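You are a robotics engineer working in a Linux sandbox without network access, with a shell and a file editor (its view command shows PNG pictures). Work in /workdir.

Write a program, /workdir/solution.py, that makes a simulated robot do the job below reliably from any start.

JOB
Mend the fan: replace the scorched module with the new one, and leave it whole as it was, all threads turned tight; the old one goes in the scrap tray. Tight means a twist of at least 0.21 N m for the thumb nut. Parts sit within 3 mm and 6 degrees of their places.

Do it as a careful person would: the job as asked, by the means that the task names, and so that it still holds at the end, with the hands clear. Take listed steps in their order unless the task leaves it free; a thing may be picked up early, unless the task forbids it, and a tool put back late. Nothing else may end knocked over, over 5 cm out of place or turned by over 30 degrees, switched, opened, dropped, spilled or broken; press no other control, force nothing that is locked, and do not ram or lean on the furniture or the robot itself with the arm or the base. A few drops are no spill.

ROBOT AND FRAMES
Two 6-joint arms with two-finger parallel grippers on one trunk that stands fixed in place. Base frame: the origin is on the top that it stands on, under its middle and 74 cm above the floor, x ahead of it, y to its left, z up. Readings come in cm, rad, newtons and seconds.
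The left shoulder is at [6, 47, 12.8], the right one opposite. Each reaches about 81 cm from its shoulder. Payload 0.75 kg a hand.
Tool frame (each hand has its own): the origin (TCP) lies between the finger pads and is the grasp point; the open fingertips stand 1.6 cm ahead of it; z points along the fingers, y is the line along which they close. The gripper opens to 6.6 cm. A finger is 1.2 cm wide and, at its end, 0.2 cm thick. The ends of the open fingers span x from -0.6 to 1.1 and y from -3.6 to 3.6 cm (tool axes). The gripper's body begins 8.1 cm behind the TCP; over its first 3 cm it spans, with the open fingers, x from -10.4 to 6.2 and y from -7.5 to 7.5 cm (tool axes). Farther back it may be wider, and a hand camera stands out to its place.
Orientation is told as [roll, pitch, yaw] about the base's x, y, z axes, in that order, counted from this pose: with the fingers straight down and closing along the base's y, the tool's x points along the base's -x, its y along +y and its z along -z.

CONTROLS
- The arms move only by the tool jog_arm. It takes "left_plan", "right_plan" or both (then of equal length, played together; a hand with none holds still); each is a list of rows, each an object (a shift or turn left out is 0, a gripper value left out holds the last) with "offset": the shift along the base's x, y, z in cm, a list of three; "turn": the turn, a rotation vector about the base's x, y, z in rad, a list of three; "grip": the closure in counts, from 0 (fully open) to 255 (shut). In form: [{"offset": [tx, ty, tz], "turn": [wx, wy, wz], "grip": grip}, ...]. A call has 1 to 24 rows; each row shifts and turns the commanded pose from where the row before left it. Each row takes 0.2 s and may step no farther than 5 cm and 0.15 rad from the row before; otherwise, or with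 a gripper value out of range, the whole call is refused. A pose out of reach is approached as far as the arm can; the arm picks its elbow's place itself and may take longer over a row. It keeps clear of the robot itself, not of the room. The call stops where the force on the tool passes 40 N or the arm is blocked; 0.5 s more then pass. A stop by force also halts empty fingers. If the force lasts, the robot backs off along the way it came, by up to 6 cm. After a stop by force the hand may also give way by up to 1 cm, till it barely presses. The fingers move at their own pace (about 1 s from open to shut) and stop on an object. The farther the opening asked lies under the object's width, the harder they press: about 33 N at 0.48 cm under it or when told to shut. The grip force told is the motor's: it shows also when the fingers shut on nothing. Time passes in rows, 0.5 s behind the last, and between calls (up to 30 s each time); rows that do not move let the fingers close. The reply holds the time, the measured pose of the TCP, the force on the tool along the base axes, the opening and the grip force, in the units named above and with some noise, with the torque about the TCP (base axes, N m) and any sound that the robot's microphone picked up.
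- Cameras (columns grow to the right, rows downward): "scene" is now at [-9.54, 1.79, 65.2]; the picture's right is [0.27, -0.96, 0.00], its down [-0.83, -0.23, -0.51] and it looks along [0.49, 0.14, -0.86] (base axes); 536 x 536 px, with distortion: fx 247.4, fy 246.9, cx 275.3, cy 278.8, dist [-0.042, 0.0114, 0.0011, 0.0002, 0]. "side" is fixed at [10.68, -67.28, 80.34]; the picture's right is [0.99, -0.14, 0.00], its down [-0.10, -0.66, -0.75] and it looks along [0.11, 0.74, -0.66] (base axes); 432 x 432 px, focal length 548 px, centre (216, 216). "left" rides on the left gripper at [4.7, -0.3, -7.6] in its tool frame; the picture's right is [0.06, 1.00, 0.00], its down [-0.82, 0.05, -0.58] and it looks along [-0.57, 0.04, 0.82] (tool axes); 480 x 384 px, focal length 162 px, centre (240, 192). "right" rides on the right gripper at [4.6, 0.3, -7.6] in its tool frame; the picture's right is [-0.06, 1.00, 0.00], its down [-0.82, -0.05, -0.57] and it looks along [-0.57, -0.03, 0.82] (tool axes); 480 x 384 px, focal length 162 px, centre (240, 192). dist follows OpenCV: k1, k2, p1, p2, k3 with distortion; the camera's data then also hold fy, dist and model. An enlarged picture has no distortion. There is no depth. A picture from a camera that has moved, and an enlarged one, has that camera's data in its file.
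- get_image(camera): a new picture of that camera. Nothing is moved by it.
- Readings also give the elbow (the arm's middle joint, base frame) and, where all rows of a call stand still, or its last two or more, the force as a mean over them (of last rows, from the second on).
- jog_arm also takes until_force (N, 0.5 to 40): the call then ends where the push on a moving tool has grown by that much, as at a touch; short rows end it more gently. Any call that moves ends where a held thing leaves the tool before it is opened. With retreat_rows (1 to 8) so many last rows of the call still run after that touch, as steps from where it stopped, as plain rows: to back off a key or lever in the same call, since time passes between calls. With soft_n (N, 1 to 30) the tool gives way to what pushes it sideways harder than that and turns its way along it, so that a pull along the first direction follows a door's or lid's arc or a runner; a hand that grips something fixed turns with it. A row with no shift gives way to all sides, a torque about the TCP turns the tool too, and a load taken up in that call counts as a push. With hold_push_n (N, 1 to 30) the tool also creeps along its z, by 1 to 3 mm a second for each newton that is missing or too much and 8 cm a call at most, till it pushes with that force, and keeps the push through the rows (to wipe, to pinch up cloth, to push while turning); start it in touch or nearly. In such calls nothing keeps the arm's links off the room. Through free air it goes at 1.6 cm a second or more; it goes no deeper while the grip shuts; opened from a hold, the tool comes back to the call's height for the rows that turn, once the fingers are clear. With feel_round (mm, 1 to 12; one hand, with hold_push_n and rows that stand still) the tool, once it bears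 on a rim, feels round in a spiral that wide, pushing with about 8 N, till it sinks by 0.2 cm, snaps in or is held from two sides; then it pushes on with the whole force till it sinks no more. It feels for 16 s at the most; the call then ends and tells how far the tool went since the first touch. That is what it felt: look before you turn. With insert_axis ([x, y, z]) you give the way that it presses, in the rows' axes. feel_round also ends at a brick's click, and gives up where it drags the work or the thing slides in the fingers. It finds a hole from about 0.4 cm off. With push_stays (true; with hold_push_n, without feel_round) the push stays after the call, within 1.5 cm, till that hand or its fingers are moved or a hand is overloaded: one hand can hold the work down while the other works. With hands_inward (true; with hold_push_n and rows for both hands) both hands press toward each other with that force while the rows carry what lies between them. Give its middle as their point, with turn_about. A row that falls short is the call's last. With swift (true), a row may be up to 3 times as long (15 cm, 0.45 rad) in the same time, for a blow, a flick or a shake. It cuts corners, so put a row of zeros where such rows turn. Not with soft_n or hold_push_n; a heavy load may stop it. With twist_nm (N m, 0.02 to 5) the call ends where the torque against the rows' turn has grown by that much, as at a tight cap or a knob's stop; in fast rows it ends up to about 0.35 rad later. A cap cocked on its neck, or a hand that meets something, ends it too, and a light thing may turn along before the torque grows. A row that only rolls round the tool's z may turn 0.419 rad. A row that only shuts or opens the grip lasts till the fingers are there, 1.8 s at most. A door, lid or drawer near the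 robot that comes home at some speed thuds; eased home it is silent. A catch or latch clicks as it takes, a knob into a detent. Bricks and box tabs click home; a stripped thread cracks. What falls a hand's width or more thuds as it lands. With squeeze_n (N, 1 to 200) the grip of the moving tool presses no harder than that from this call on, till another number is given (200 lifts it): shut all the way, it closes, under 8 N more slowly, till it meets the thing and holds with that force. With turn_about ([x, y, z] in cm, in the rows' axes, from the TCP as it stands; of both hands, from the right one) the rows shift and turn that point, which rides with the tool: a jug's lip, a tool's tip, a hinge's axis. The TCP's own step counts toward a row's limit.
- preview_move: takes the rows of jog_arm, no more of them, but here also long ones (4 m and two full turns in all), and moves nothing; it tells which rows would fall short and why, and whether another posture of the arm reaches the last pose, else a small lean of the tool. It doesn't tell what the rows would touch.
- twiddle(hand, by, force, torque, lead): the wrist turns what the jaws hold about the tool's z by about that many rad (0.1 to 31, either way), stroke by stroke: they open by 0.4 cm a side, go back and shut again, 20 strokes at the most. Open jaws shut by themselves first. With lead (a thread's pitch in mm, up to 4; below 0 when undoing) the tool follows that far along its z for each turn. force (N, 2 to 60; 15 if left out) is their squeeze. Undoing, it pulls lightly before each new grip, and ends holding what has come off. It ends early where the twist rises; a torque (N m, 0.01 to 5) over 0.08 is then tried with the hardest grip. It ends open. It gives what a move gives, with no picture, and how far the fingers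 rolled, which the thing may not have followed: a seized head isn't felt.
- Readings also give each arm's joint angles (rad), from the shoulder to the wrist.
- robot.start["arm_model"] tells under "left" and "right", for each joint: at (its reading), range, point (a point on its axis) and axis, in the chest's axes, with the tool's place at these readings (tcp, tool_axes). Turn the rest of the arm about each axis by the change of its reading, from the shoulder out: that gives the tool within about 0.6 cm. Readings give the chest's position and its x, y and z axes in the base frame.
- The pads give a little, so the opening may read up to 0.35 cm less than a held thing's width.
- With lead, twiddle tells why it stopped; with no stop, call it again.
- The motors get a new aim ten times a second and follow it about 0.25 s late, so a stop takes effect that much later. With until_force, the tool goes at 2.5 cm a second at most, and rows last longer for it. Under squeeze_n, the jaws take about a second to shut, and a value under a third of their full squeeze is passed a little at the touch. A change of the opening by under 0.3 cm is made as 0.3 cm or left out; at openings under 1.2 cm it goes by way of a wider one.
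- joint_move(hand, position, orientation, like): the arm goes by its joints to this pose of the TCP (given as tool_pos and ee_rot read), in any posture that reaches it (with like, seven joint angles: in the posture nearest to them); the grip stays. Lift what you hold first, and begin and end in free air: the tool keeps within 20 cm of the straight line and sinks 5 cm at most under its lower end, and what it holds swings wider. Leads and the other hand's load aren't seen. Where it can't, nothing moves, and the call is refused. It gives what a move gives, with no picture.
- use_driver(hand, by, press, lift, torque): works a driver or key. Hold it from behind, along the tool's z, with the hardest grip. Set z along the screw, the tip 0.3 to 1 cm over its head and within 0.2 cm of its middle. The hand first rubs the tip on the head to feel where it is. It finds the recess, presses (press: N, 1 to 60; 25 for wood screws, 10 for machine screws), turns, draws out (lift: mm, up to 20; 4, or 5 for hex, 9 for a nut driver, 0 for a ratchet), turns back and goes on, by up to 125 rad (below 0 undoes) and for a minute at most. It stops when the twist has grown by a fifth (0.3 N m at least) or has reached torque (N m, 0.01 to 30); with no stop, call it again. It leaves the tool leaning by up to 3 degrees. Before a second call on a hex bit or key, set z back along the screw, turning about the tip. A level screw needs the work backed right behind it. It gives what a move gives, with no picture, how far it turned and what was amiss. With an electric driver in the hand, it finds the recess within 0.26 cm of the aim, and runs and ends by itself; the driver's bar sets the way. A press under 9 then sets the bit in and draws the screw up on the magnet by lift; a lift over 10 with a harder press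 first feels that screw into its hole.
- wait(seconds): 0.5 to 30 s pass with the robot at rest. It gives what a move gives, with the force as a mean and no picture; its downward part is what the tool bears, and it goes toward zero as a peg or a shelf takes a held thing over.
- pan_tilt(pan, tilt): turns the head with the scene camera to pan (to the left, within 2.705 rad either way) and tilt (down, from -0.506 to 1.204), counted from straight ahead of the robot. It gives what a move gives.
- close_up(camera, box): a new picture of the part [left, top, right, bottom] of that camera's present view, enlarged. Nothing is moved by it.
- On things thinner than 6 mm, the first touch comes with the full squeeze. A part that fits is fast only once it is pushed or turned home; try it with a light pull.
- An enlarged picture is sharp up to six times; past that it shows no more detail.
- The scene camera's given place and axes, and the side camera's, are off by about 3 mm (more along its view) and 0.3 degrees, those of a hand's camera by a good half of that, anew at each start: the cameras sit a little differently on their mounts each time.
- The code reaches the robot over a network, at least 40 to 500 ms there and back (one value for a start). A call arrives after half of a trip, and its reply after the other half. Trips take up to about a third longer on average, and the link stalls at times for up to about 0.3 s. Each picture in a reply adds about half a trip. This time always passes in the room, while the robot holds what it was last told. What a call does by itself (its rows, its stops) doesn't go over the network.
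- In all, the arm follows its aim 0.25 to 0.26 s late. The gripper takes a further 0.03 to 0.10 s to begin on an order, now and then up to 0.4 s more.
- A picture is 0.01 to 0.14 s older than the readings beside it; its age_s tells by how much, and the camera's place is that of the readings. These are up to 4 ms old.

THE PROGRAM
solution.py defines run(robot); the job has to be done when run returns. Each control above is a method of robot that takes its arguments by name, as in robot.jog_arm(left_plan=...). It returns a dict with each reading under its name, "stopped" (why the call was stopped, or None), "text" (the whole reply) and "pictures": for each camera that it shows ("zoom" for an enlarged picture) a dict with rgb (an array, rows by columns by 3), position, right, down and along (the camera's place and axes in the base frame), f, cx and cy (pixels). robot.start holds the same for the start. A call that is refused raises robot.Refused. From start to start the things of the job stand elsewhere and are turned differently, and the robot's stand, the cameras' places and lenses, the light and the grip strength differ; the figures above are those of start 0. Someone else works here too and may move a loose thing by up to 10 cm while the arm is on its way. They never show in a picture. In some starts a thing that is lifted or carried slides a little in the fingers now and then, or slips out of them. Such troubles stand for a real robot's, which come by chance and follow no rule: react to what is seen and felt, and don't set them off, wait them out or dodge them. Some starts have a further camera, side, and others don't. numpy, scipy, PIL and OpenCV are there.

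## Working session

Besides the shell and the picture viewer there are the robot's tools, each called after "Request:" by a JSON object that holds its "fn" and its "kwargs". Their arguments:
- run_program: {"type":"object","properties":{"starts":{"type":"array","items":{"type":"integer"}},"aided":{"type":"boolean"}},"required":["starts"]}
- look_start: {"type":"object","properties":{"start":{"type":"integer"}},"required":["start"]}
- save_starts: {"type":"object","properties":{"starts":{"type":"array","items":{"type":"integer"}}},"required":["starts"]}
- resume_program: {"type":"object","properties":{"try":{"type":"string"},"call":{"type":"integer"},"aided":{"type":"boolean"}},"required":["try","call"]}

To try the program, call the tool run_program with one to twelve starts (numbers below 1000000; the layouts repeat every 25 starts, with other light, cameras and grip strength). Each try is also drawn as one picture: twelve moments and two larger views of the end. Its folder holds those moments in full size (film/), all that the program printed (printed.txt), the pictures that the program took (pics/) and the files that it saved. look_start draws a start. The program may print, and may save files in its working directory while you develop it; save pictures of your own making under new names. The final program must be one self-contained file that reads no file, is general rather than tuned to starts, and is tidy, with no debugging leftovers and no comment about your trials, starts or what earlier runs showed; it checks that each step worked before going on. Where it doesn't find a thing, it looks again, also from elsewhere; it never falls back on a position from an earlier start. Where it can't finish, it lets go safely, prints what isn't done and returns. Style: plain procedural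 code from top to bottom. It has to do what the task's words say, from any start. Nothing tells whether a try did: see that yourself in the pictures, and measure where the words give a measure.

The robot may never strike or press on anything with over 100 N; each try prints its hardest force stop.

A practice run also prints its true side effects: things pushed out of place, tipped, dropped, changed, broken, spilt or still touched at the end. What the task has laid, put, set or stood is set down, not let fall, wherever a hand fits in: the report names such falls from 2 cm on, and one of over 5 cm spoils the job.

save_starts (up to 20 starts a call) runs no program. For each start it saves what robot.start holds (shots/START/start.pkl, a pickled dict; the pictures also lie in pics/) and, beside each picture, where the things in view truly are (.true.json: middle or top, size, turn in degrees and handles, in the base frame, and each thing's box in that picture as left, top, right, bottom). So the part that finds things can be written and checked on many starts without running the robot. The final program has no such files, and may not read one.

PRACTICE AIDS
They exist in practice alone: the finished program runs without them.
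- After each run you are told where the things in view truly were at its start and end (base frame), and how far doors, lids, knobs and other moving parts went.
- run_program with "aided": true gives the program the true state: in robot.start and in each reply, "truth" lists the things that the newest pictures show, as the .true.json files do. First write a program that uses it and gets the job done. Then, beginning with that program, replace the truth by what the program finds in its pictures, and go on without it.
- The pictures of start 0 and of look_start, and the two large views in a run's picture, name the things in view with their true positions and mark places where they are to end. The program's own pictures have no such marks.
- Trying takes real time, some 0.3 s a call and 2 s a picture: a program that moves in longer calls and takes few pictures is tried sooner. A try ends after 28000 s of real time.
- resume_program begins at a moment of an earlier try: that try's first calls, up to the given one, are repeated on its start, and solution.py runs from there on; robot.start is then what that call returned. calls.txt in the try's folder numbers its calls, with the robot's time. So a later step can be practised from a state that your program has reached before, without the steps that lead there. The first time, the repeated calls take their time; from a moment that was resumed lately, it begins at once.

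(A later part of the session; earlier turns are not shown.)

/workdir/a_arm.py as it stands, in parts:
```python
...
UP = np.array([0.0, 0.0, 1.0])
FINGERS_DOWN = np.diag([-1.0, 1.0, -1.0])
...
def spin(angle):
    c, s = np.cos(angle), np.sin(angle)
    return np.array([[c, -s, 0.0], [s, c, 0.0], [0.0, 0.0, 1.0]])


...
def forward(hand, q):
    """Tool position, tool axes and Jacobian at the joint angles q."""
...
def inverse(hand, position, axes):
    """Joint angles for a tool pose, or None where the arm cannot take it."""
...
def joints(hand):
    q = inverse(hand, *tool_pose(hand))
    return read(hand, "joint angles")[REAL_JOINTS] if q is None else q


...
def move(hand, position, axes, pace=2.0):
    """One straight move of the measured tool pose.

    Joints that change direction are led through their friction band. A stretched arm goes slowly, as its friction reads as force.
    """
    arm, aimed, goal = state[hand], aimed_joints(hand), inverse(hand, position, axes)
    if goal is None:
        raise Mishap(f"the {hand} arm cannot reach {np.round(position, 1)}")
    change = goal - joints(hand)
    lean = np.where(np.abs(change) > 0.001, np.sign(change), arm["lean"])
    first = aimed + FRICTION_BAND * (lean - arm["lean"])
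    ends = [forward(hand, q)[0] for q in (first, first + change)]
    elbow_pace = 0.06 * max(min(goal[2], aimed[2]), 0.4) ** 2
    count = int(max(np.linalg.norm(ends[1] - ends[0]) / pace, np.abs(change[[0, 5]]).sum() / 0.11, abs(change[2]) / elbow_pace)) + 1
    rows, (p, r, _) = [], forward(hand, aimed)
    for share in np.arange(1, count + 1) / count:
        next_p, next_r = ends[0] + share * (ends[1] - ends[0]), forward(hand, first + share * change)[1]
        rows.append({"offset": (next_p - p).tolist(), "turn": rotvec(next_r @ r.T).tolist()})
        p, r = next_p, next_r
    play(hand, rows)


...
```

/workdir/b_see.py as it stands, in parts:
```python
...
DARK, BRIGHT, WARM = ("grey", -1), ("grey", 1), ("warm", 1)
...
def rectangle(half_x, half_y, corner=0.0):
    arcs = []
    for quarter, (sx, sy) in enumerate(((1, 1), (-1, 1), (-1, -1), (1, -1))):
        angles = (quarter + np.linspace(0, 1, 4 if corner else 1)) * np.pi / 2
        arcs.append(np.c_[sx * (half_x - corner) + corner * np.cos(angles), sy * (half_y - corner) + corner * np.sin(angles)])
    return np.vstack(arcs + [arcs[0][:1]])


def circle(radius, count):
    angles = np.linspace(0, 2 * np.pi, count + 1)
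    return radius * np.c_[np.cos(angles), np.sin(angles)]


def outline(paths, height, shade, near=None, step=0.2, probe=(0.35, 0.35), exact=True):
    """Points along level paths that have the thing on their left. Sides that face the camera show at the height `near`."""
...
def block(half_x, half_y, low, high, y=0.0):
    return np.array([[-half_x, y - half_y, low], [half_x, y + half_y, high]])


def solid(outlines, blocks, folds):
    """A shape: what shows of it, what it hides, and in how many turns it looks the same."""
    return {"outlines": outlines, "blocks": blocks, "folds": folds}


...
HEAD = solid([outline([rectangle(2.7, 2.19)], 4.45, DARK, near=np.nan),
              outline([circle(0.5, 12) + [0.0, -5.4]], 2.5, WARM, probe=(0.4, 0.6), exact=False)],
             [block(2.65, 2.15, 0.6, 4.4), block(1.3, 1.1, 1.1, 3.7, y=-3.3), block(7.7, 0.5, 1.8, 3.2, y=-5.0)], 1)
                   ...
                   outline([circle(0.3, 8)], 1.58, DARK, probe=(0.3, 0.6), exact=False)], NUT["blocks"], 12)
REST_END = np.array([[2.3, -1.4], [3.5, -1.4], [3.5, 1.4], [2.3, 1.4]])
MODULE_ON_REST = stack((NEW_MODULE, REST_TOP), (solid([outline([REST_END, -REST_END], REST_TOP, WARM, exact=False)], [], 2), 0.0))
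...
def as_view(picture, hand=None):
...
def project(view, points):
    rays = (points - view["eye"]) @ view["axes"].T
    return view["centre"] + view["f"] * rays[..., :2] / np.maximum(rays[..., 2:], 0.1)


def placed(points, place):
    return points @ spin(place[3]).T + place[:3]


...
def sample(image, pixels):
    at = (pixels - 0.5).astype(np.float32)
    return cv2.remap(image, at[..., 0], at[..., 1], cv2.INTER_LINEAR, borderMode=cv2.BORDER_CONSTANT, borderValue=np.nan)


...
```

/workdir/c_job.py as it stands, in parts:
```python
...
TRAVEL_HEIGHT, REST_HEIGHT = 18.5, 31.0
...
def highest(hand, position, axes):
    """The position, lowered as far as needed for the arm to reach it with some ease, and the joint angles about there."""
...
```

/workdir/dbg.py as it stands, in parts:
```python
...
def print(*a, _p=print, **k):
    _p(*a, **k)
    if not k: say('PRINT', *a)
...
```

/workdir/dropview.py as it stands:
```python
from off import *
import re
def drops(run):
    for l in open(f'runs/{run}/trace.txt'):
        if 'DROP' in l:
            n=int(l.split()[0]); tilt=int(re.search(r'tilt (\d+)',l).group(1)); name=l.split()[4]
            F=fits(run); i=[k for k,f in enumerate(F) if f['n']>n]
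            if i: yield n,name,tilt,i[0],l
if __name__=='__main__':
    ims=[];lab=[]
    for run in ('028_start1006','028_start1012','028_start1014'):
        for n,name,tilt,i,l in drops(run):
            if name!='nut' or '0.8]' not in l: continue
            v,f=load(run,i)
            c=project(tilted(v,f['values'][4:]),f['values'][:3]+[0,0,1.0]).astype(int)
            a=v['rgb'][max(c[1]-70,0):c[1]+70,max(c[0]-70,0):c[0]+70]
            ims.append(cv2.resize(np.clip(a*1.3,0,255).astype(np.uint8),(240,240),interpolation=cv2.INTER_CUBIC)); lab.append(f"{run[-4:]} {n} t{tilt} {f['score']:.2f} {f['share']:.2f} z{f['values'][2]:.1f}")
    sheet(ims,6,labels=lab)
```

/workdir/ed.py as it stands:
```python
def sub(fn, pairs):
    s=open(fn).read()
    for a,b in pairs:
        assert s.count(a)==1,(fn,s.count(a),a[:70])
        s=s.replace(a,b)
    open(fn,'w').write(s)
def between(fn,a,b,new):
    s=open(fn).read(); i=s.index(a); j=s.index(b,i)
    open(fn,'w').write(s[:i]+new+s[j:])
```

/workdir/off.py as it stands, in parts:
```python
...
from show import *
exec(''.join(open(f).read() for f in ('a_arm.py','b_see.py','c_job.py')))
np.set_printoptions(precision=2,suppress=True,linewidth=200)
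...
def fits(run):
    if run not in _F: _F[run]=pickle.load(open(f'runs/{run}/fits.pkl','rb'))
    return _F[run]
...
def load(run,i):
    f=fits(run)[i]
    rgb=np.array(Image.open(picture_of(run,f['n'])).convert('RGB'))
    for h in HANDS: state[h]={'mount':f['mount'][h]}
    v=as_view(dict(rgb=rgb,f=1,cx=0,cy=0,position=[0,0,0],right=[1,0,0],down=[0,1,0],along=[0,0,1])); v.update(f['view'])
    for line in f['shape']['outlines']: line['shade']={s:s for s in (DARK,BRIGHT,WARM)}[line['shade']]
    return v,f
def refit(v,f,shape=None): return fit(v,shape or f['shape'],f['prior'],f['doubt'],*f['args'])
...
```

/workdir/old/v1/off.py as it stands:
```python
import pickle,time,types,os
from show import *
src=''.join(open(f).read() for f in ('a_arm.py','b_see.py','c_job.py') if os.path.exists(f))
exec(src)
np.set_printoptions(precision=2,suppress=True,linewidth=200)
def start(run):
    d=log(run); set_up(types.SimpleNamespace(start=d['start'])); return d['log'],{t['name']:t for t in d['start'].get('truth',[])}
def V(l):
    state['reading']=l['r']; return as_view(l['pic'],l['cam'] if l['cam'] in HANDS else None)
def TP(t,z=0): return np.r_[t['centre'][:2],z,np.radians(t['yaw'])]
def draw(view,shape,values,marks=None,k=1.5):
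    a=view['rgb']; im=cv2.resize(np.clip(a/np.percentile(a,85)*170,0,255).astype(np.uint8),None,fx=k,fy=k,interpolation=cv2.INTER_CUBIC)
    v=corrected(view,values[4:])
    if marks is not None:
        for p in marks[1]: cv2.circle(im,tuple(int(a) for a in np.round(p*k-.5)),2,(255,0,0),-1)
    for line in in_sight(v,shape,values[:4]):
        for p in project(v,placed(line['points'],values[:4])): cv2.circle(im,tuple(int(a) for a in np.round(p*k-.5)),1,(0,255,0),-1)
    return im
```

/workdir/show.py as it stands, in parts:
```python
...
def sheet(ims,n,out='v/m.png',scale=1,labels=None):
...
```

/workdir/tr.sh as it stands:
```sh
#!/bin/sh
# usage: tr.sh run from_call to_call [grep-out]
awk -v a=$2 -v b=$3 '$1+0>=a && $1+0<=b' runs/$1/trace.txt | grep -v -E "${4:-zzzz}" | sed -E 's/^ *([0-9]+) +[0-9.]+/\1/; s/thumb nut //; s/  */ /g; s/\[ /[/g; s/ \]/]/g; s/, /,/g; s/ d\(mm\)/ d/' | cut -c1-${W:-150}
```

```bash
cd /workdir && python - <<'E'
from ed import *
between('c_job.py','    raised = np.r_[position[:2], max(position[2], REST_HEIGHT)]','\n\ndef lower','''    if position[2] < REST_HEIGHT - 1.0:
        raised = np.r_[position[:2], REST_HEIGHT]
        if inverse(hand, raised + 4 * UP, axes) is None:
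            move(hand, highest(hand, np.r_[position[:2], max(position[2], TRAVEL_HEIGHT)], axes)[0], axes)
            raised, axes, _ = forward(hand, joints(hand) - [0.0, 0.22, 0.0, 0.0, 0.0, 0.0])
        move(hand, raised, axes)
    move(hand, rest, FINGERS_DOWN, 3.0)
''')
E
cat ed.py; sed -n '/^def clear_off/,/^def lower/p' c_job.py
cat > t3.py <<'E'
from off import *
import json
ims=[]
for d in sorted(glob.glob('shots/*'),key=lambda p:int(p.split('/')[1]))[:12]:
    s=pickle.load(open(d+'/start.pkl','rb')); p=s['pictures']['scene']; v=as_view(p)
    st=np.arange(-60,60,.35); y,x=np.meshgrid(25-st,25-st)
    a=np.nan_to_num(sample(v['rgb'],project(v,np.dstack([x,y,0*x])))); im=(np.clip(a/np.percentile(v['rgb'],92),0,1)**.6*235).astype(np.uint8).copy()
    c=(int((85-47)/.35),int((85-6)/.35))
    for r in (21,53): cv2.circle(im,c,int(r/.35),(255,0,0),1)
    ims.append(im)
sheet(ims,4)
E
python t3.py
```

```text
def sub(fn, pairs):
    s=open(fn).read()
    for a,b in pairs:
        assert s.count(a)==1,(fn,s.count(a),a[:70])
        s=s.replace(a,b)
    open(fn,'w').write(s)
def between(fn,a,b,new):
    s=open(fn).read(); i=s.index(a); j=s.index(b,i)
    open(fn,'w').write(s[:i]+new+s[j:])
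def clear_off(hand):
    """Raise a hand and take it to its side, out of the head's view."""
    position, axes = tool_pose(hand)
    rest = np.r_[state[hand]["points"][0, :2] * [1.0, 0.92] + [24.0, 0.0], REST_HEIGHT]
    if np.linalg.norm(position - rest) < 9.0:
        return
    if position[2] < REST_HEIGHT - 1.0:
        raised = np.r_[position[:2], REST_HEIGHT]
        if inverse(hand, raised + 4 * UP, axes) is None:
            move(hand, highest(hand, np.r_[position[:2], max(position[2], TRAVEL_HEIGHT)], axes)[0], axes)
            raised, axes, _ = forward(hand, joints(hand) - [0.0, 0.22, 0.0, 0.0, 0.0, 0.0])
        move(hand, raised, axes)
    move(hand, rest, FINGERS_DOWN, 3.0)


def lower(hand, position, axes, step):
```

View /workdir/v/m.png

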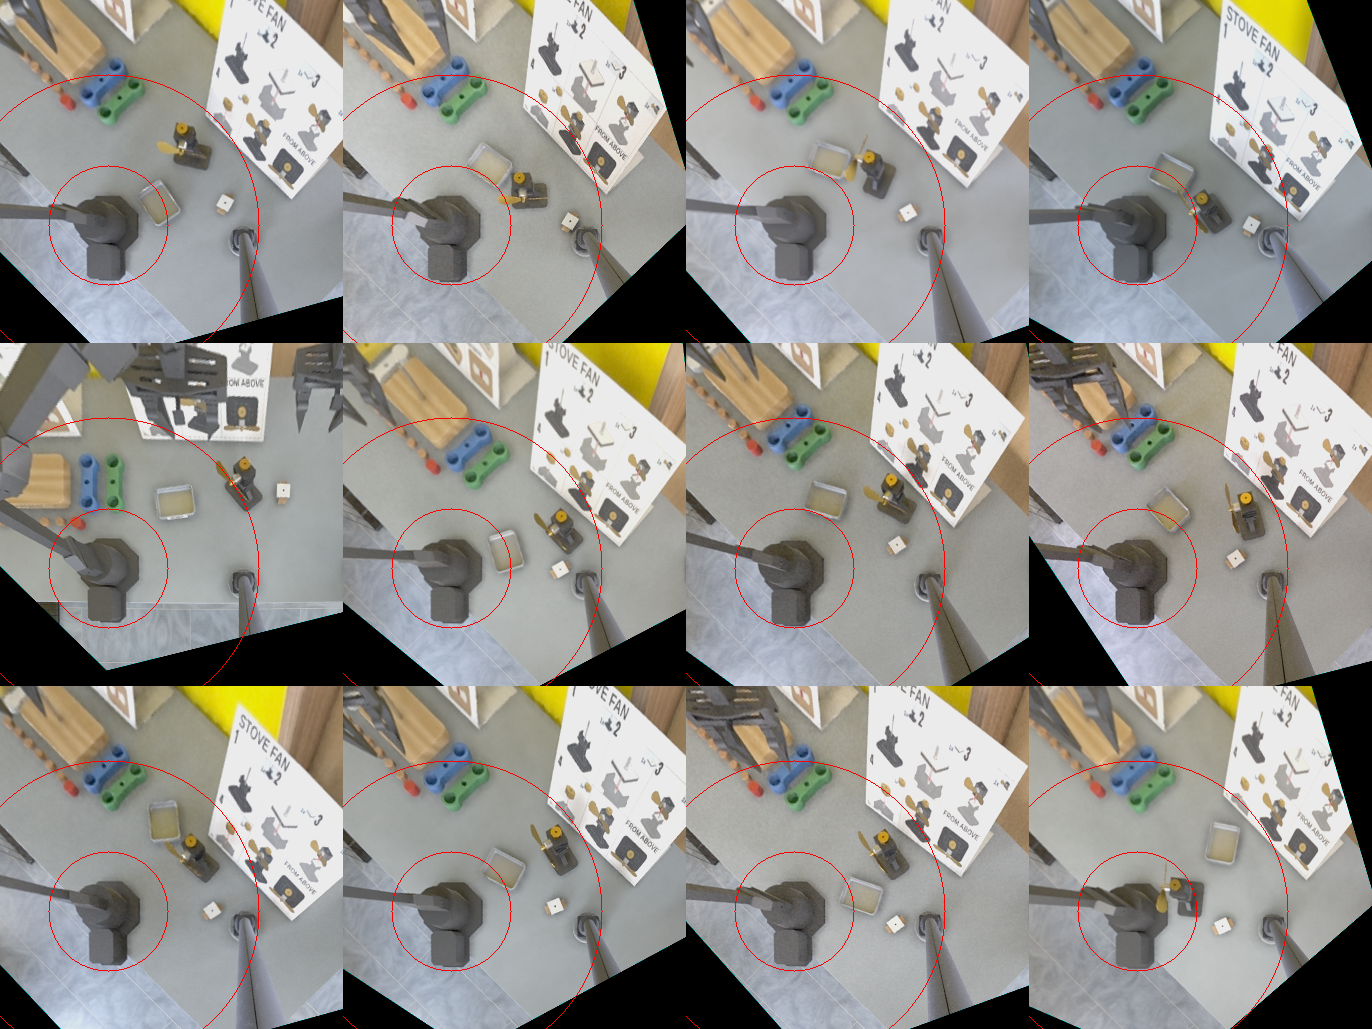

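```bash
cd /workdir && cat > t1.py <<'E'
from dropview import *
ims=[];lab=[]
for run in ('030_start1020','030_start1021','030_start1022','030_start1030'):
    n,name,tilt,i,l=list(drops(run))[-1]
    for j in range(i,i+3):
        v,f=load(run,j)
        a=v['rgb'][60:324,90:390]; ims.append(cv2.resize((np.clip(a/np.percentile(a,92),0,1)**.6*235).astype(np.uint8),None,fx=1.3,fy=1.3,interpolation=cv2.INTER_CUBIC)); lab.append(f"{run[-4:]} #{j} t{tilt} {f['score']:.2f} {f['share']:.2f} z{f['values'][2]:.1f}")
sheet(ims,3,labels=lab)
E
python t1.py
```

```text
(no output)
```

View /workdir/v/m.png

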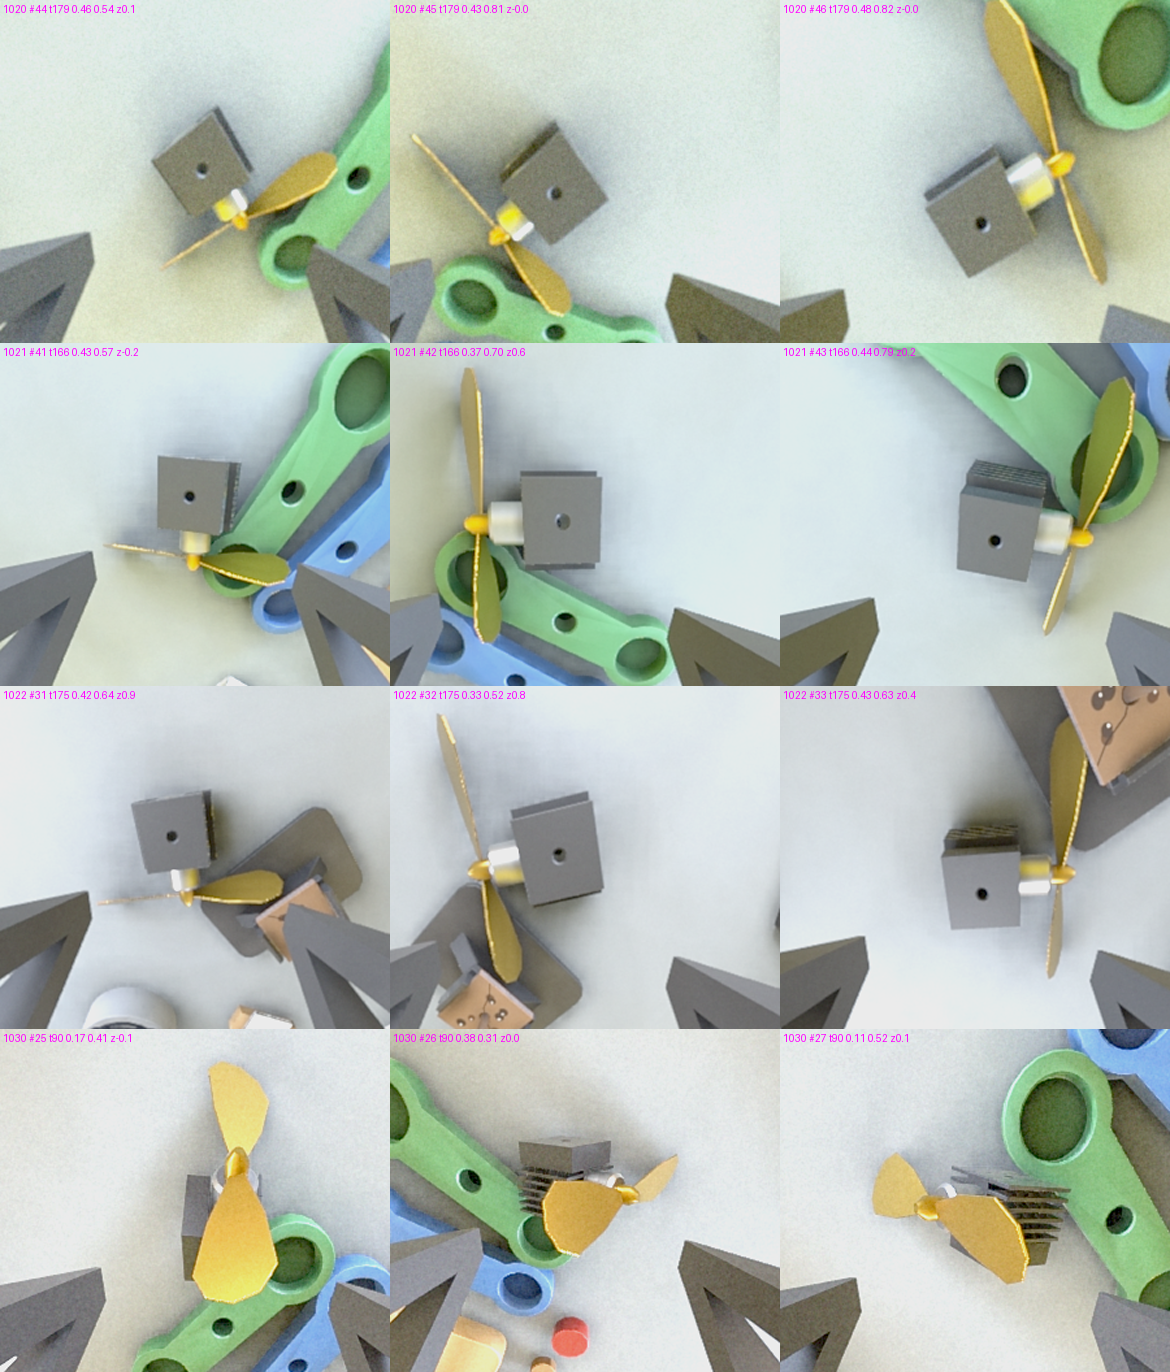

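```bash
cd /workdir && cat > t4.py <<'E'
from dropview import *
UPTURNED_HEAD = solid([outline([rectangle(2.2, 2.19)], 4.45, DARK, near=np.nan), outline([rectangle(2.7, 2.19)], 3.25, DARK, near=np.nan),
              outline([circle(0.5, 12) + [0.0, -5.4]], 1.95, WARM, probe=(0.4, 0.6), exact=False)],
             [block(2.15, 2.15, 3.2, 4.4), block(2.65, 2.15, 0.0, 3.2), block(1.3, 1.1, 0.7, 3.3, y=-3.3), block(7.7, 0.5, 1.3, 2.7, y=-5.0)], 1)
UPTURNED_NUT = solid([outline([circle(1.535, 36)], 1.0, WARM)], [block(1.2, 1.2, 0.0, 0.8)], 12)
NUT_FACE=np.array([np.linspace([*0.55*d,1.58],[*1.2*d,1.58],14) for d in circle(1,24)])
HEAD_FACE=np.array([np.linspace([-2.45,y,4.45],[2.45,y,4.45],50) for y in np.r_[np.linspace(-1.7,-.7,10),np.linspace(.7,1.7,10)]])
def uneven(v,face,x):
    return np.ptp(sample(v['grey'],project(v,placed(face,x))).mean(axis=0))
if __name__=='__main__':
  for run in sorted(r for r in os.listdir('runs') if r[:3] in ('028','030') and os.path.exists(f'runs/{r}/fits.pkl')):
    out=[]
    D=list(drops(run))
    for n,name,tilt,i,l in D:
        if name not in('nut','head') or 50<tilt<130 or i>=len(fits(run)): continue
        for j in range(i,i+(3 if tilt>15 and name=='head' and run[:3]=='030' else 1)):
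            v,f=load(run,j)
            if name=='head' and tilt>90:
                t=f['truth']['stove fan head']; yaw=np.radians(t['yaw'])+np.pi
                f['prior']=np.r_[np.array(t['centre'][:2])+1.75*spin(yaw)[:2,1],0,yaw,0,0]; f['args']=(3.0,.28,.47)
            x,sc,sh=refit(v,f)
            if sh<.4: continue
            x2,sc2,sh2=refit(v,dict(f,prior=x,args=(1.,.16,.47)),UPTURNED_HEAD if name=='head' else UPTURNED_NUT)
            out.append(f"{name[0]}{tilt}: {sc:.2f}/{sh:.2f} z{x[2]:.1f} U{uneven(v,HEAD_FACE if name=='head' else NUT_FACE,x):.2f} | {sc2:.2f}/{sh2:.2f} z{x2[2]:.1f}")
    print(run); print('\n'.join(out))
E
python t4.py
```

```text
028_start1006
n180: 1.00/1.00 z-0.0 U0.36 | 1.00/1.00 z-0.0
n0: 1.00/1.00 z-0.1 U0.01 | 1.00/0.94 z0.4
n180: 1.00/1.00 z-0.0 U0.31 | 1.00/1.00 z-0.1
n180: 1.00/1.00 z-0.0 U0.36 | 1.00/1.00 z-0.0
n180: 1.00/1.00 z-0.0 U0.35 | 1.00/1.00 z-0.0
n180: 1.00/1.00 z-0.1 U0.36 | 1.00/0.97 z-0.1
n180: 1.00/1.00 z-0.0 U0.38 | 1.00/1.00 z-0.0
028_start1012
n180: 1.00/1.00 z-0.0 U0.42 | 1.00/1.00 z-0.1
n180: 1.00/1.00 z-0.0 U0.39 | 1.00/1.00 z-0.0
n180: 1.00/1.00 z-0.0 U0.40 | 1.00/1.00 z-0.1
n0: 1.00/1.00 z-0.0 U0.01 | 1.00/0.97 z0.3
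n0: 1.00/1.00 z-0.1 U0.01 | 1.00/1.00 z0.4
n180: 1.00/1.00 z-0.0 U0.39 | 1.00/1.00 z-0.0
n0: 1.00/1.00 z-0.1 U0.01 | 1.00/0.94 z0.4
n0: 1.00/1.00 z-0.1 U0.01 | 1.00/1.00 z0.4
n0: 1.00/1.00 z-0.0 U0.39 | 1.00/1.00 z-0.1
h0: 0.00/1.00 z0.0 U0.79 | 0.46/0.43 z-0.0
h0: 0.25/0.98 z0.0 U0.71 | 0.24/0.41 z-0.0
028_start1014
n0: 1.00/1.00 z0.2 U0.02 | 1.00/1.00 z0.7
n180: 1.00/1.00 z-0.0 U0.26 | 1.00/1.00 z0.2
n180: 1.00/1.00 z-0.0 U0.25 | 1.00/1.00 z0.3
h0: 0.99/0.95 z0.1 U0.14 | 0.99/0.23 z0.5
h0: 0.99/1.00 z0.1 U0.12 | 0.99/0.50 z0.3
h0: 0.99/0.97 z0.1 U0.15 | 0.99/0.34 z0.5
h179: 0.98/0.92 z-0.0 U0.75 | 0.99/0.33 z-0.1
028_start1015

030_start1020
h0: 0.96/0.94 z-0.0 U0.12 | 0.96/0.35 z-0.1
h0: 0.97/1.00 z0.0 U0.11 | 0.99/0.32 z-0.1
h0: 0.97/0.98 z-0.0 U0.11 | 0.98/0.34 z-0.1
h0: 0.97/1.00 z0.0 U0.08 | 0.98/0.37 z-0.1
h0: 0.97/0.91 z0.0 U0.08 | 0.95/0.25 z-0.1
h179: 0.89/0.43 z0.3 U0.83 | 0.91/0.31 z0.0
h179: 0.94/0.83 z-0.0 U0.77 | 0.96/0.22 z-0.1
h179: 0.92/0.85 z-0.0 U0.85 | 1.00/0.40 z-0.1
030_start1021
h0: 0.90/0.96 z0.0 U0.12 | 0.94/0.41 z-0.1
h0: 0.95/1.00 z-0.0 U0.13 | 0.97/0.22 z0.6
h0: 0.99/1.00 z-0.1 U0.10 | 0.97/0.66 z1.9
h0: 0.93/1.00 z-0.1 U0.12 | 0.96/0.29 z0.6
h0: 0.97/1.00 z0.0 U0.16 | 0.98/0.52 z0.1
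h166: 0.93/0.70 z-0.2 U0.67 | 0.75/0.77 z-0.3
h166: 0.89/0.85 z0.0 U0.48 | 0.88/0.20 z0.2
h166: 0.95/0.64 z0.3 U0.73 | 0.94/0.42 z0.8
030_start1022
h0: 0.95/1.00 z0.0 U0.06 | 0.98/0.35 z-0.1
h0: 0.95/1.00 z0.0 U0.13 | 0.95/0.33 z-0.1
h175: 0.94/0.77 z-1.5 U1.47 | 0.81/0.78 z-0.4
h175: 0.90/0.84 z-0.1 U0.37 | 0.88/0.25 z0.4
h175: 0.95/0.82 z0.4 U1.69 | 0.98/0.44 z0.8
030_start1023
h0: 0.98/0.97 z-0.1 U0.05 | 0.97/0.75 z0.1
030_start1024
h0: 0.14/0.83 z-0.0 U0.75 | 0.81/0.64 z0.3
030_start1026
h0: 0.99/0.94 z-0.0 U0.09 | 0.98/0.39 z-0.1
030_start1028

030_start1030
h0: 0.96/1.00 z-0.0 U0.20 | 0.99/0.32 z-0.1
```

```bash
cd /workdir && cat > t5.py <<'E'
from t4 import *
ims=[]
def flat(v,c,z,half=4,pitch=0.022):
    s=np.arange(-half,half,pitch); x,y=np.meshgrid(s,-s)
    P=placed(np.dstack([x,y,0*x+z]),c)
    a=np.nan_to_num(sample(v['rgb'],project(v,P))); im=(np.clip(a/np.percentile(v['rgb'],92),0,1)**.5*235).astype(np.uint8).copy()
    for k in range(-half,half+1):
        q=int((k+half)/pitch); 
        im[min(q,len(im)-1),::6]=(255,0,0) if k==0 else (0,0,255); im[::6,min(q,len(im)-1)]=(255,0,0) if k==0 else (0,0,255)
    return im
for run,js in (('028_start1014',[[i for n,_,_,i,_ in drops('028_start1014') if n==535][0]]),('030_start1020',(44,45,46))):
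  for j in js:
    v,f=load(run,j)
    t=f['truth']['stove fan head']; yaw=np.radians(t['yaw'])+np.pi
    f['prior']=np.r_[np.array(t['centre'][:2])+1.75*spin(yaw)[:2,1],0,yaw,0,0]; f['args']=(3.0,.28,.47)
    x,sc,sh=refit(v,f); print(spin(-x[3])@(v['eye']-x[:3]))
    ims.append(flat(v,x,4.45))
v,f=load('030_start1030',26); ims.append(cv2.resize((np.clip(v['rgb']/np.percentile(v['rgb'],92),0,1)**.5*235).astype(np.uint8)[130:220,170:260],None,fx=4,fy=4,interpolation=cv2.INTER_CUBIC))
v,f=load('027_start1008',27); ims.append(cv2.resize((np.clip(v['rgb']/np.percentile(v['rgb'],92),0,1)**.5*235).astype(np.uint8)[100:280,170:350],None,fx=2,fy=2,interpolation=cv2.INTER_CUBIC))
sheet(ims,3)
E
python t5.py
```

```text
[-3.84 -2.36 26.61]
[ 2.57  3.09 26.07]
[-3.1   2.85 26.25]
[ 3.68 -2.41 26.31]
```

View /workdir/v/m.png

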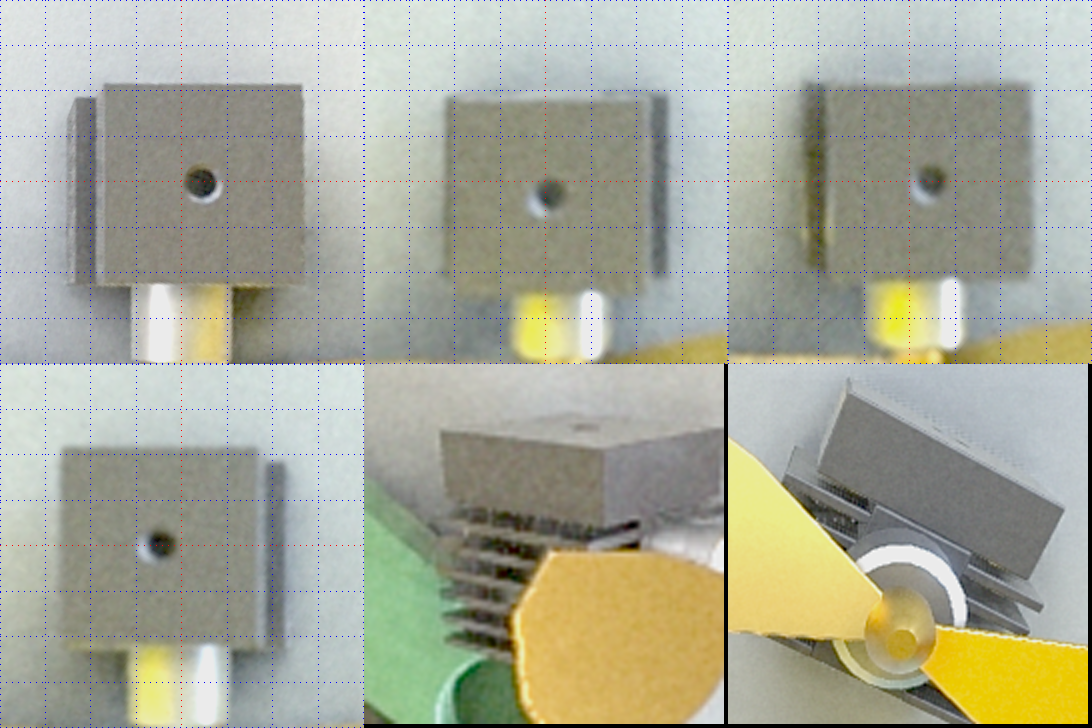

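```bash
cd /workdir && mkdir -p old/v21 && cp a_arm.py b_see.py c_job.py dbg.py old/v21/ && python - <<'E'
from ed import *
sub('a_arm.py',[('''    count = int(max(np.linalg.norm(ends[1] - ends[0]) / pace, np.abs(change[[0, 5]]).sum() / 0.11, abs(change[2]) / elbow_pace)) + 1
''','''    turning = np.abs(change[[0, 3, 5]]).sum() + np.linalg.norm(axes[:, 2] - arm["aim"][1][:, 2])
    count = int(max(np.linalg.norm(ends[1] - ends[0]) / pace, turning / 0.11, abs(change[2]) / elbow_pace)) + 1
''')])
sub('b_see.py',[('''REST_END = np.array(''','''UPTURNED_HEAD = solid([outline([rectangle(2.2, 2.19)], 4.45, DARK, near=np.nan),
                       outline([circle(0.5, 12) + [0.0, -5.4]], 1.95, WARM, probe=(0.4, 0.6), exact=False)],
                      [block(2.15, 2.15, 3.0, 4.4), block(2.75, 2.15, 0.0, 2.6),
                       block(1.3, 1.1, 0.7, 3.3, y=-3.3), block(7.7, 0.5, 1.3, 2.7, y=-5.0)], 1)
UPTURNED_NUT = solid([outline([circle(1.535, 36)], 1.0, WARM)], [block(1.2, 1.2, 0.0, 0.8)], 12)
HEAD_FACE = np.array([np.linspace([-2.45, y, 4.45], [2.45, y, 4.45], 50) for y in np.r_[-1.7:-0.6:0.1, 0.7:1.8:0.1]])
NUT_FACE = np.array([np.linspace([*(0.55 * way), 1.58], [*(1.2 * way), 1.58], 14) for way in circle(1.0, 24)])
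REST_END = np.array(''')])
E
cat > t6.py <<'E'
from dropview import *
for run in sorted(r for r in os.listdir('runs') if r[:3] in ('028','030') and os.path.exists(f'runs/{r}/fits.pkl')):
    out=[]
    for n,name,tilt,i,l in drops(run):
        if name not in('head',) or 50<tilt<130 or i>=len(fits(run)): continue
        for j in range(i,i+(3 if tilt>15 and name=='head' and run[:3]=='030' else 1)):
            v,f=load(run,j)
            if name=='head' and tilt>90:
                t=f['truth']['stove fan head']; yaw=np.radians(t['yaw'])+np.pi
                f['prior']=np.r_[np.array(t['centre'][:2])+1.75*spin(yaw)[:2,1],0,yaw,0,0]
            f['args']=(3.0,.28,.47)
            s=f"{run[-4:]} {j} {name[0]}{tilt}:"
            for shape in (HEAD,UPTURNED_HEAD):
                x,sc,sh=refit(v,f,shape)
                s+=f" {sc:.2f}/{sh:.2f} z{x[2]:.1f} U{np.ptp(sample(v['grey'],project(v,placed(HEAD_FACE,x))).mean(axis=0)):.2f} |"
            print(s)
E
python t6.py
```

```text
1012 69 h0: 0.00/1.00 z0.0 U0.79 | -0.13/1.00 z0.0 U1.03 |
1012 79 h0: 0.25/0.98 z0.0 U0.71 | -0.13/1.00 z0.0 U1.05 |
1014 43 h0: 0.99/0.95 z0.1 U0.13 | 1.00/0.98 z0.1 U0.53 |
1014 47 h0: 0.99/1.00 z0.1 U0.12 | 1.00/1.00 z0.1 U0.52 |
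1014 51 h0: 0.99/0.97 z0.1 U0.15 | 0.99/1.00 z0.1 U0.52 |
1014 55 h179: 0.98/0.92 z-0.0 U0.75 | 0.99/1.00 z0.0 U0.95 |
1020 20 h0: 0.96/0.94 z-0.0 U0.12 | 0.96/0.93 z0.0 U0.37 |
1020 24 h0: 0.97/1.00 z0.0 U0.11 | 0.97/1.00 z0.0 U0.43 |
1020 28 h0: 0.97/0.98 z-0.0 U0.11 | 0.97/0.98 z0.0 U0.45 |
1020 36 h0: 0.97/1.00 z0.0 U0.08 | 0.97/1.00 z0.0 U0.40 |
1020 40 h0: 0.97/0.91 z0.0 U0.08 | 0.97/0.93 z0.0 U0.44 |
1020 44 h179: 0.89/0.43 z0.3 U0.83 | 0.89/0.80 z-0.0 U0.55 |
1020 45 h179: 0.94/0.83 z-0.0 U0.78 | 0.95/0.90 z-0.0 U1.36 |
1020 46 h179: 0.92/0.85 z-0.0 U0.85 | 1.00/0.93 z0.0 U0.90 |
1021 21 h0: 0.90/0.96 z0.0 U0.12 | 0.91/0.98 z0.0 U0.39 |
1021 25 h0: 0.95/1.00 z-0.0 U0.13 | 0.97/1.00 z-0.0 U0.45 |
1021 29 h0: 0.99/1.00 z-0.1 U0.10 | 0.99/1.00 z0.0 U0.40 |
1021 33 h0: 0.93/1.00 z-0.1 U0.12 | 0.96/1.00 z-0.0 U0.44 |
1021 37 h0: 0.97/1.00 z0.0 U0.16 | 0.99/1.00 z0.0 U0.38 |
1021 41 h166: 0.93/0.70 z-0.2 U0.67 | 0.59/0.81 z-0.0 U1.01 |
1021 42 h166: 0.89/0.85 z0.0 U0.48 | 0.92/0.88 z-0.2 U0.56 |
1021 43 h166: 0.95/0.64 z0.3 U0.73 | 0.97/0.69 z0.3 U1.29 |
1022 21 h0: 0.95/1.00 z0.0 U0.06 | 0.97/1.00 z0.0 U0.57 |
1022 26 h0: 0.95/1.00 z0.0 U0.13 | 0.95/1.00 z0.0 U0.51 |
1022 31 h175: 0.94/0.77 z-1.5 U1.47 | 0.38/0.81 z-0.4 U1.29 |
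1022 32 h175: 0.90/0.84 z-0.1 U0.37 | 0.92/0.92 z-0.0 U0.79 |
1022 33 h175: 0.95/0.82 z0.4 U1.69 | 0.98/0.98 z0.5 U1.98 |
1023 21 h0: 0.98/0.97 z-0.1 U0.05 | 0.99/0.98 z-0.1 U0.73 |
1024 21 h0: 0.14/0.83 z-0.0 U0.76 | 0.85/0.80 z0.4 U0.60 |
1026 21 h0: 0.99/0.94 z-0.0 U0.09 | 0.98/0.97 z0.0 U0.78 |
1030 21 h0: 0.96/1.00 z-0.0 U0.19 | 0.96/1.00 z0.0 U0.48 |
```

```bash
cd /workdir && cat > t7.py <<'E'
from off import *
import collections
S=collections.defaultdict(list)
for run in sorted(r for r in os.listdir('runs') if r[:3] in ('026','027','028','030') and os.path.exists(f'runs/{r}/fits.pkl')):
    for i,f in enumerate(fits(run)):
        if f['doubt'][0]<1 or f['share']<.48: continue
        key='+'.join(f"{l['shade'][0][0]}{l['shade'][1]}:{len(l['points'])}" for l in f['shape']['outlines'])
        S[key+(' high' if f['view']['tcp'][2]>17.5 else '')].append((round(float(f['score']),2),round(float(f['share']),2),run[2:3]+'_'+run[9:],i))
for k,v in sorted(S.items()):
    a=np.array([x[:2] for x in v]); print(k,len(v),'score pct',np.percentile(a[:,0],[0,5,25,50]),'share',np.percentile(a[:,1],[0,5,25,50]),sorted(v)[:3])
E
python t7.py | cut -c1-260
```

```text
g-1:126 42 score pct [1. 1. 1. 1.] share [0.73 0.86 0.94 0.96] [(1.0, 0.73, '7_1009', 37), (1.0, 0.81, '7_1012', 34), (1.0, 0.86, '6_1', 33)]
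g-1:126+g-1:96+w1:12 113 score pct [0.66 0.76 0.84 0.91] share [0.58 0.65 0.78 0.85] [(0.66, 0.91, '6_20', 14), (0.69, 0.9, '8_1014', 15), (0.7, 0.77, '0_1020', 14)]
g-1:126+g-1:96+w1:12 high 24 score pct [0.77 0.77 0.79 0.81] share [0.61 0.7  0.77 0.82] [(0.77, 0.76, '8_1012', 61), (0.77, 0.84, '0_1026', 18), (0.77, 0.85, '6_1', 17)]
g-1:126+g-1:96+w1:12+w1:36 474 score pct [0.64 0.86 0.92 0.95] share [0.59 0.77 0.84 0.89] [(0.64, 0.83, '6_7', 11), (0.7, 0.82, '6_7', 13), (0.71, 0.86, '6_7', 8)]
g-1:126+g-1:96+w1:12+w1:36 high 63 score pct [0.89 0.91 0.95 0.97] share [0.63 0.69 0.79 0.84] [(0.89, 0.74, '7_1012', 1), (0.89, 0.77, '8_1012', 1), (0.91, 0.78, '7_1012', 2)]
g-1:126+g1:88 15 score pct [1. 1. 1. 1.] share [0.93 0.93 0.96 1.  ] [(1.0, 0.93, '6_28', 43), (1.0, 0.93, '7_1015', 43), (1.0, 0.95, '7_4', 71)]
g-1:126+g1:88 high 15 score pct [1. 1. 1. 1.] share [0.75 0.83 0.94 0.96] [(1.0, 0.75, '7_1002', 51), (1.0, 0.86, '6_28', 41), (1.0, 0.92, '7_1015', 41)]
g-1:126+w1:88 57 score pct [0.88 0.89 0.95 0.96] share [0.81 0.82 0.88 0.91] [(0.88, 0.88, '7_1010', 24), (0.88, 0.9, '7_1009', 25), (0.89, 0.91, '6_7', 26)]
g-1:96+w1:12 174 score pct [0.03 0.23 0.91 0.97] share [0.59 0.65 0.93 1.  ] [(0.03, 0.71, '7_1008', 68), (0.05, 0.62, '0_1020', 30), (0.06, 0.68, '7_1008', 50)]
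g-1:96+w1:12 high 60 score pct [0.   0.12 0.3  0.43] share [0.49 0.52 0.78 0.94] [(0.0, 1.0, '8_1012', 69), (0.02, 0.92, '7_1008', 51), (0.11, 0.52, '0_1030', 27)]
g1:88 15 score pct [0.93 0.93 0.94 0.95] share [0.89 0.91 0.95 0.97] [(0.93, 0.95, '7_1015', 36), (0.93, 0.97, '7_1002', 42), (0.93, 0.97, '7_1006', 39)]
g1:88+g-1:84 21 score pct [0.48 0.65 0.7  0.72] share [0.84 0.91 0.93 0.96] [(0.48, 0.96, '7_1012', 27), (0.65, 0.96, '7_1008', 33), (0.69, 0.96, '7_1002', 29)]
g1:88+w1:50 51 score pct [0.93 0.94 0.95 0.97] share [0.99 1.   1.   1.  ] [(0.93, 1.0, '6_20', 31), (0.93, 1.0, '7_1009', 35), (0.93, 1.0, '7_4', 48)]
w1:36 173 score pct [1. 1. 1. 1.] share [0.5  0.5  0.89 1.  ] [(1.0, 0.5, '7_1010', 52), (1.0, 0.5, '8_1006', 22), (1.0, 0.5, '8_1006', 32)]
w1:36 high 35 score pct [1. 1. 1. 1.] share [0.5  0.94 1.   1.  ] [(1.0, 0.5, '7_1010', 81), (1.0, 0.94, '6_1', 64), (1.0, 0.94, '7_1012', 65)]
w1:88 141 score pct [-0.03  0.8   0.97  0.98] share [0.49 0.98 1.   1.  ] [(-0.03, 0.51, '8_1012', 135), (-0.02, 0.5, '8_1012', 111), (-0.02, 0.55, '8_1012', 123)]
w1:88 high 35 score pct [-0.04 -0.03  0.96  0.98] share [0.49 0.5  1.   1.  ] [(-0.04, 0.52, '8_1012', 110), (-0.03, 0.49, '8_1012', 104), (-0.03, 0.5, '8_1012', 98)]
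```

```bash
cd /workdir && W=150 ./tr.sh 030_start1020 329 372 'lift side' | head -20; python off.py 030_1020 29 30 31 030_1024 21
```

```text
329 DROP fan head 14.6 [35.5,24.5,2.2] tilt 0 yaw -73.0 away 6.9 [0.0,4.5]
333 fit#28 2 at [37.12 24.97 -0.] d [-0.58 -0.45 -0.] dyaw 1.0 tilt [-0.01 -0.04] sc 0.97 sh 0.98
333 > take fan head
337 fit#29 2 at [37.12 24.98 -0.13] d [-0.51 -0.36 -1.28] dyaw 1.0 tilt [-0.02 0.02] sc 0.97 sh 1.00
340 fit#30 2 at [36.97 24.93 -0.29] d [-1.54 -0.45 -1.61] dyaw 1.6 tilt [0.08 0.01] sc 0.05 sh 0.62
343 fit#31 2 at [35.87 25.5 -0.28] d [-12.55 5.23 -1.54] dyaw -0.5 tilt [0.05 0.04] sc 0.11 sh 0.45
348 search scene [37.12 24.98] 13.0
348 guess fan head [43.17 25.63 0. -1.24] foot=[23.1,12.8,6.1]/-107.0 head=[41.2,24.9,2.2]/-71.0 nut=[0.1,18.9,0.8]/9.0 new=[4.8,7.8,1.7]/-138.0 sco=[
352 fit#32 2 at [42.83 25.38 -0.] d [-3.44 -2.46 -0.01] dyaw 0.6 tilt [0.01 0.02] sc 0.97 sh 1.00
356 fit#33 2 at [42.85 25.37 -0.14] d [0.17 -0.11 -1.4] dyaw 0.0 tilt [0. 0.05] sc 0.98 sh 1.00
358 fit#34 2 at [42.86 25.53 -0.12] d [0.18 1.66 0.2] dyaw 0.2 tilt [0.11 0.06] sc 0.96 sh 1.00
364 fit#35 2 at [42.86 25.54 0.01] d [-0.05 0.02 1.28] dyaw 0.1 tilt [0.07 -0.01] sc 0.96 sh 1.00
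371 < grasp fan head w 5.35 tcp [42.84 25.44 3.87] F [-0.7 -0.1 -0.1] Tz 0.03 foot=[23.1,12.8,6.1]/-107.0 nut=[0.1,18.9,0.8]/9.0
```

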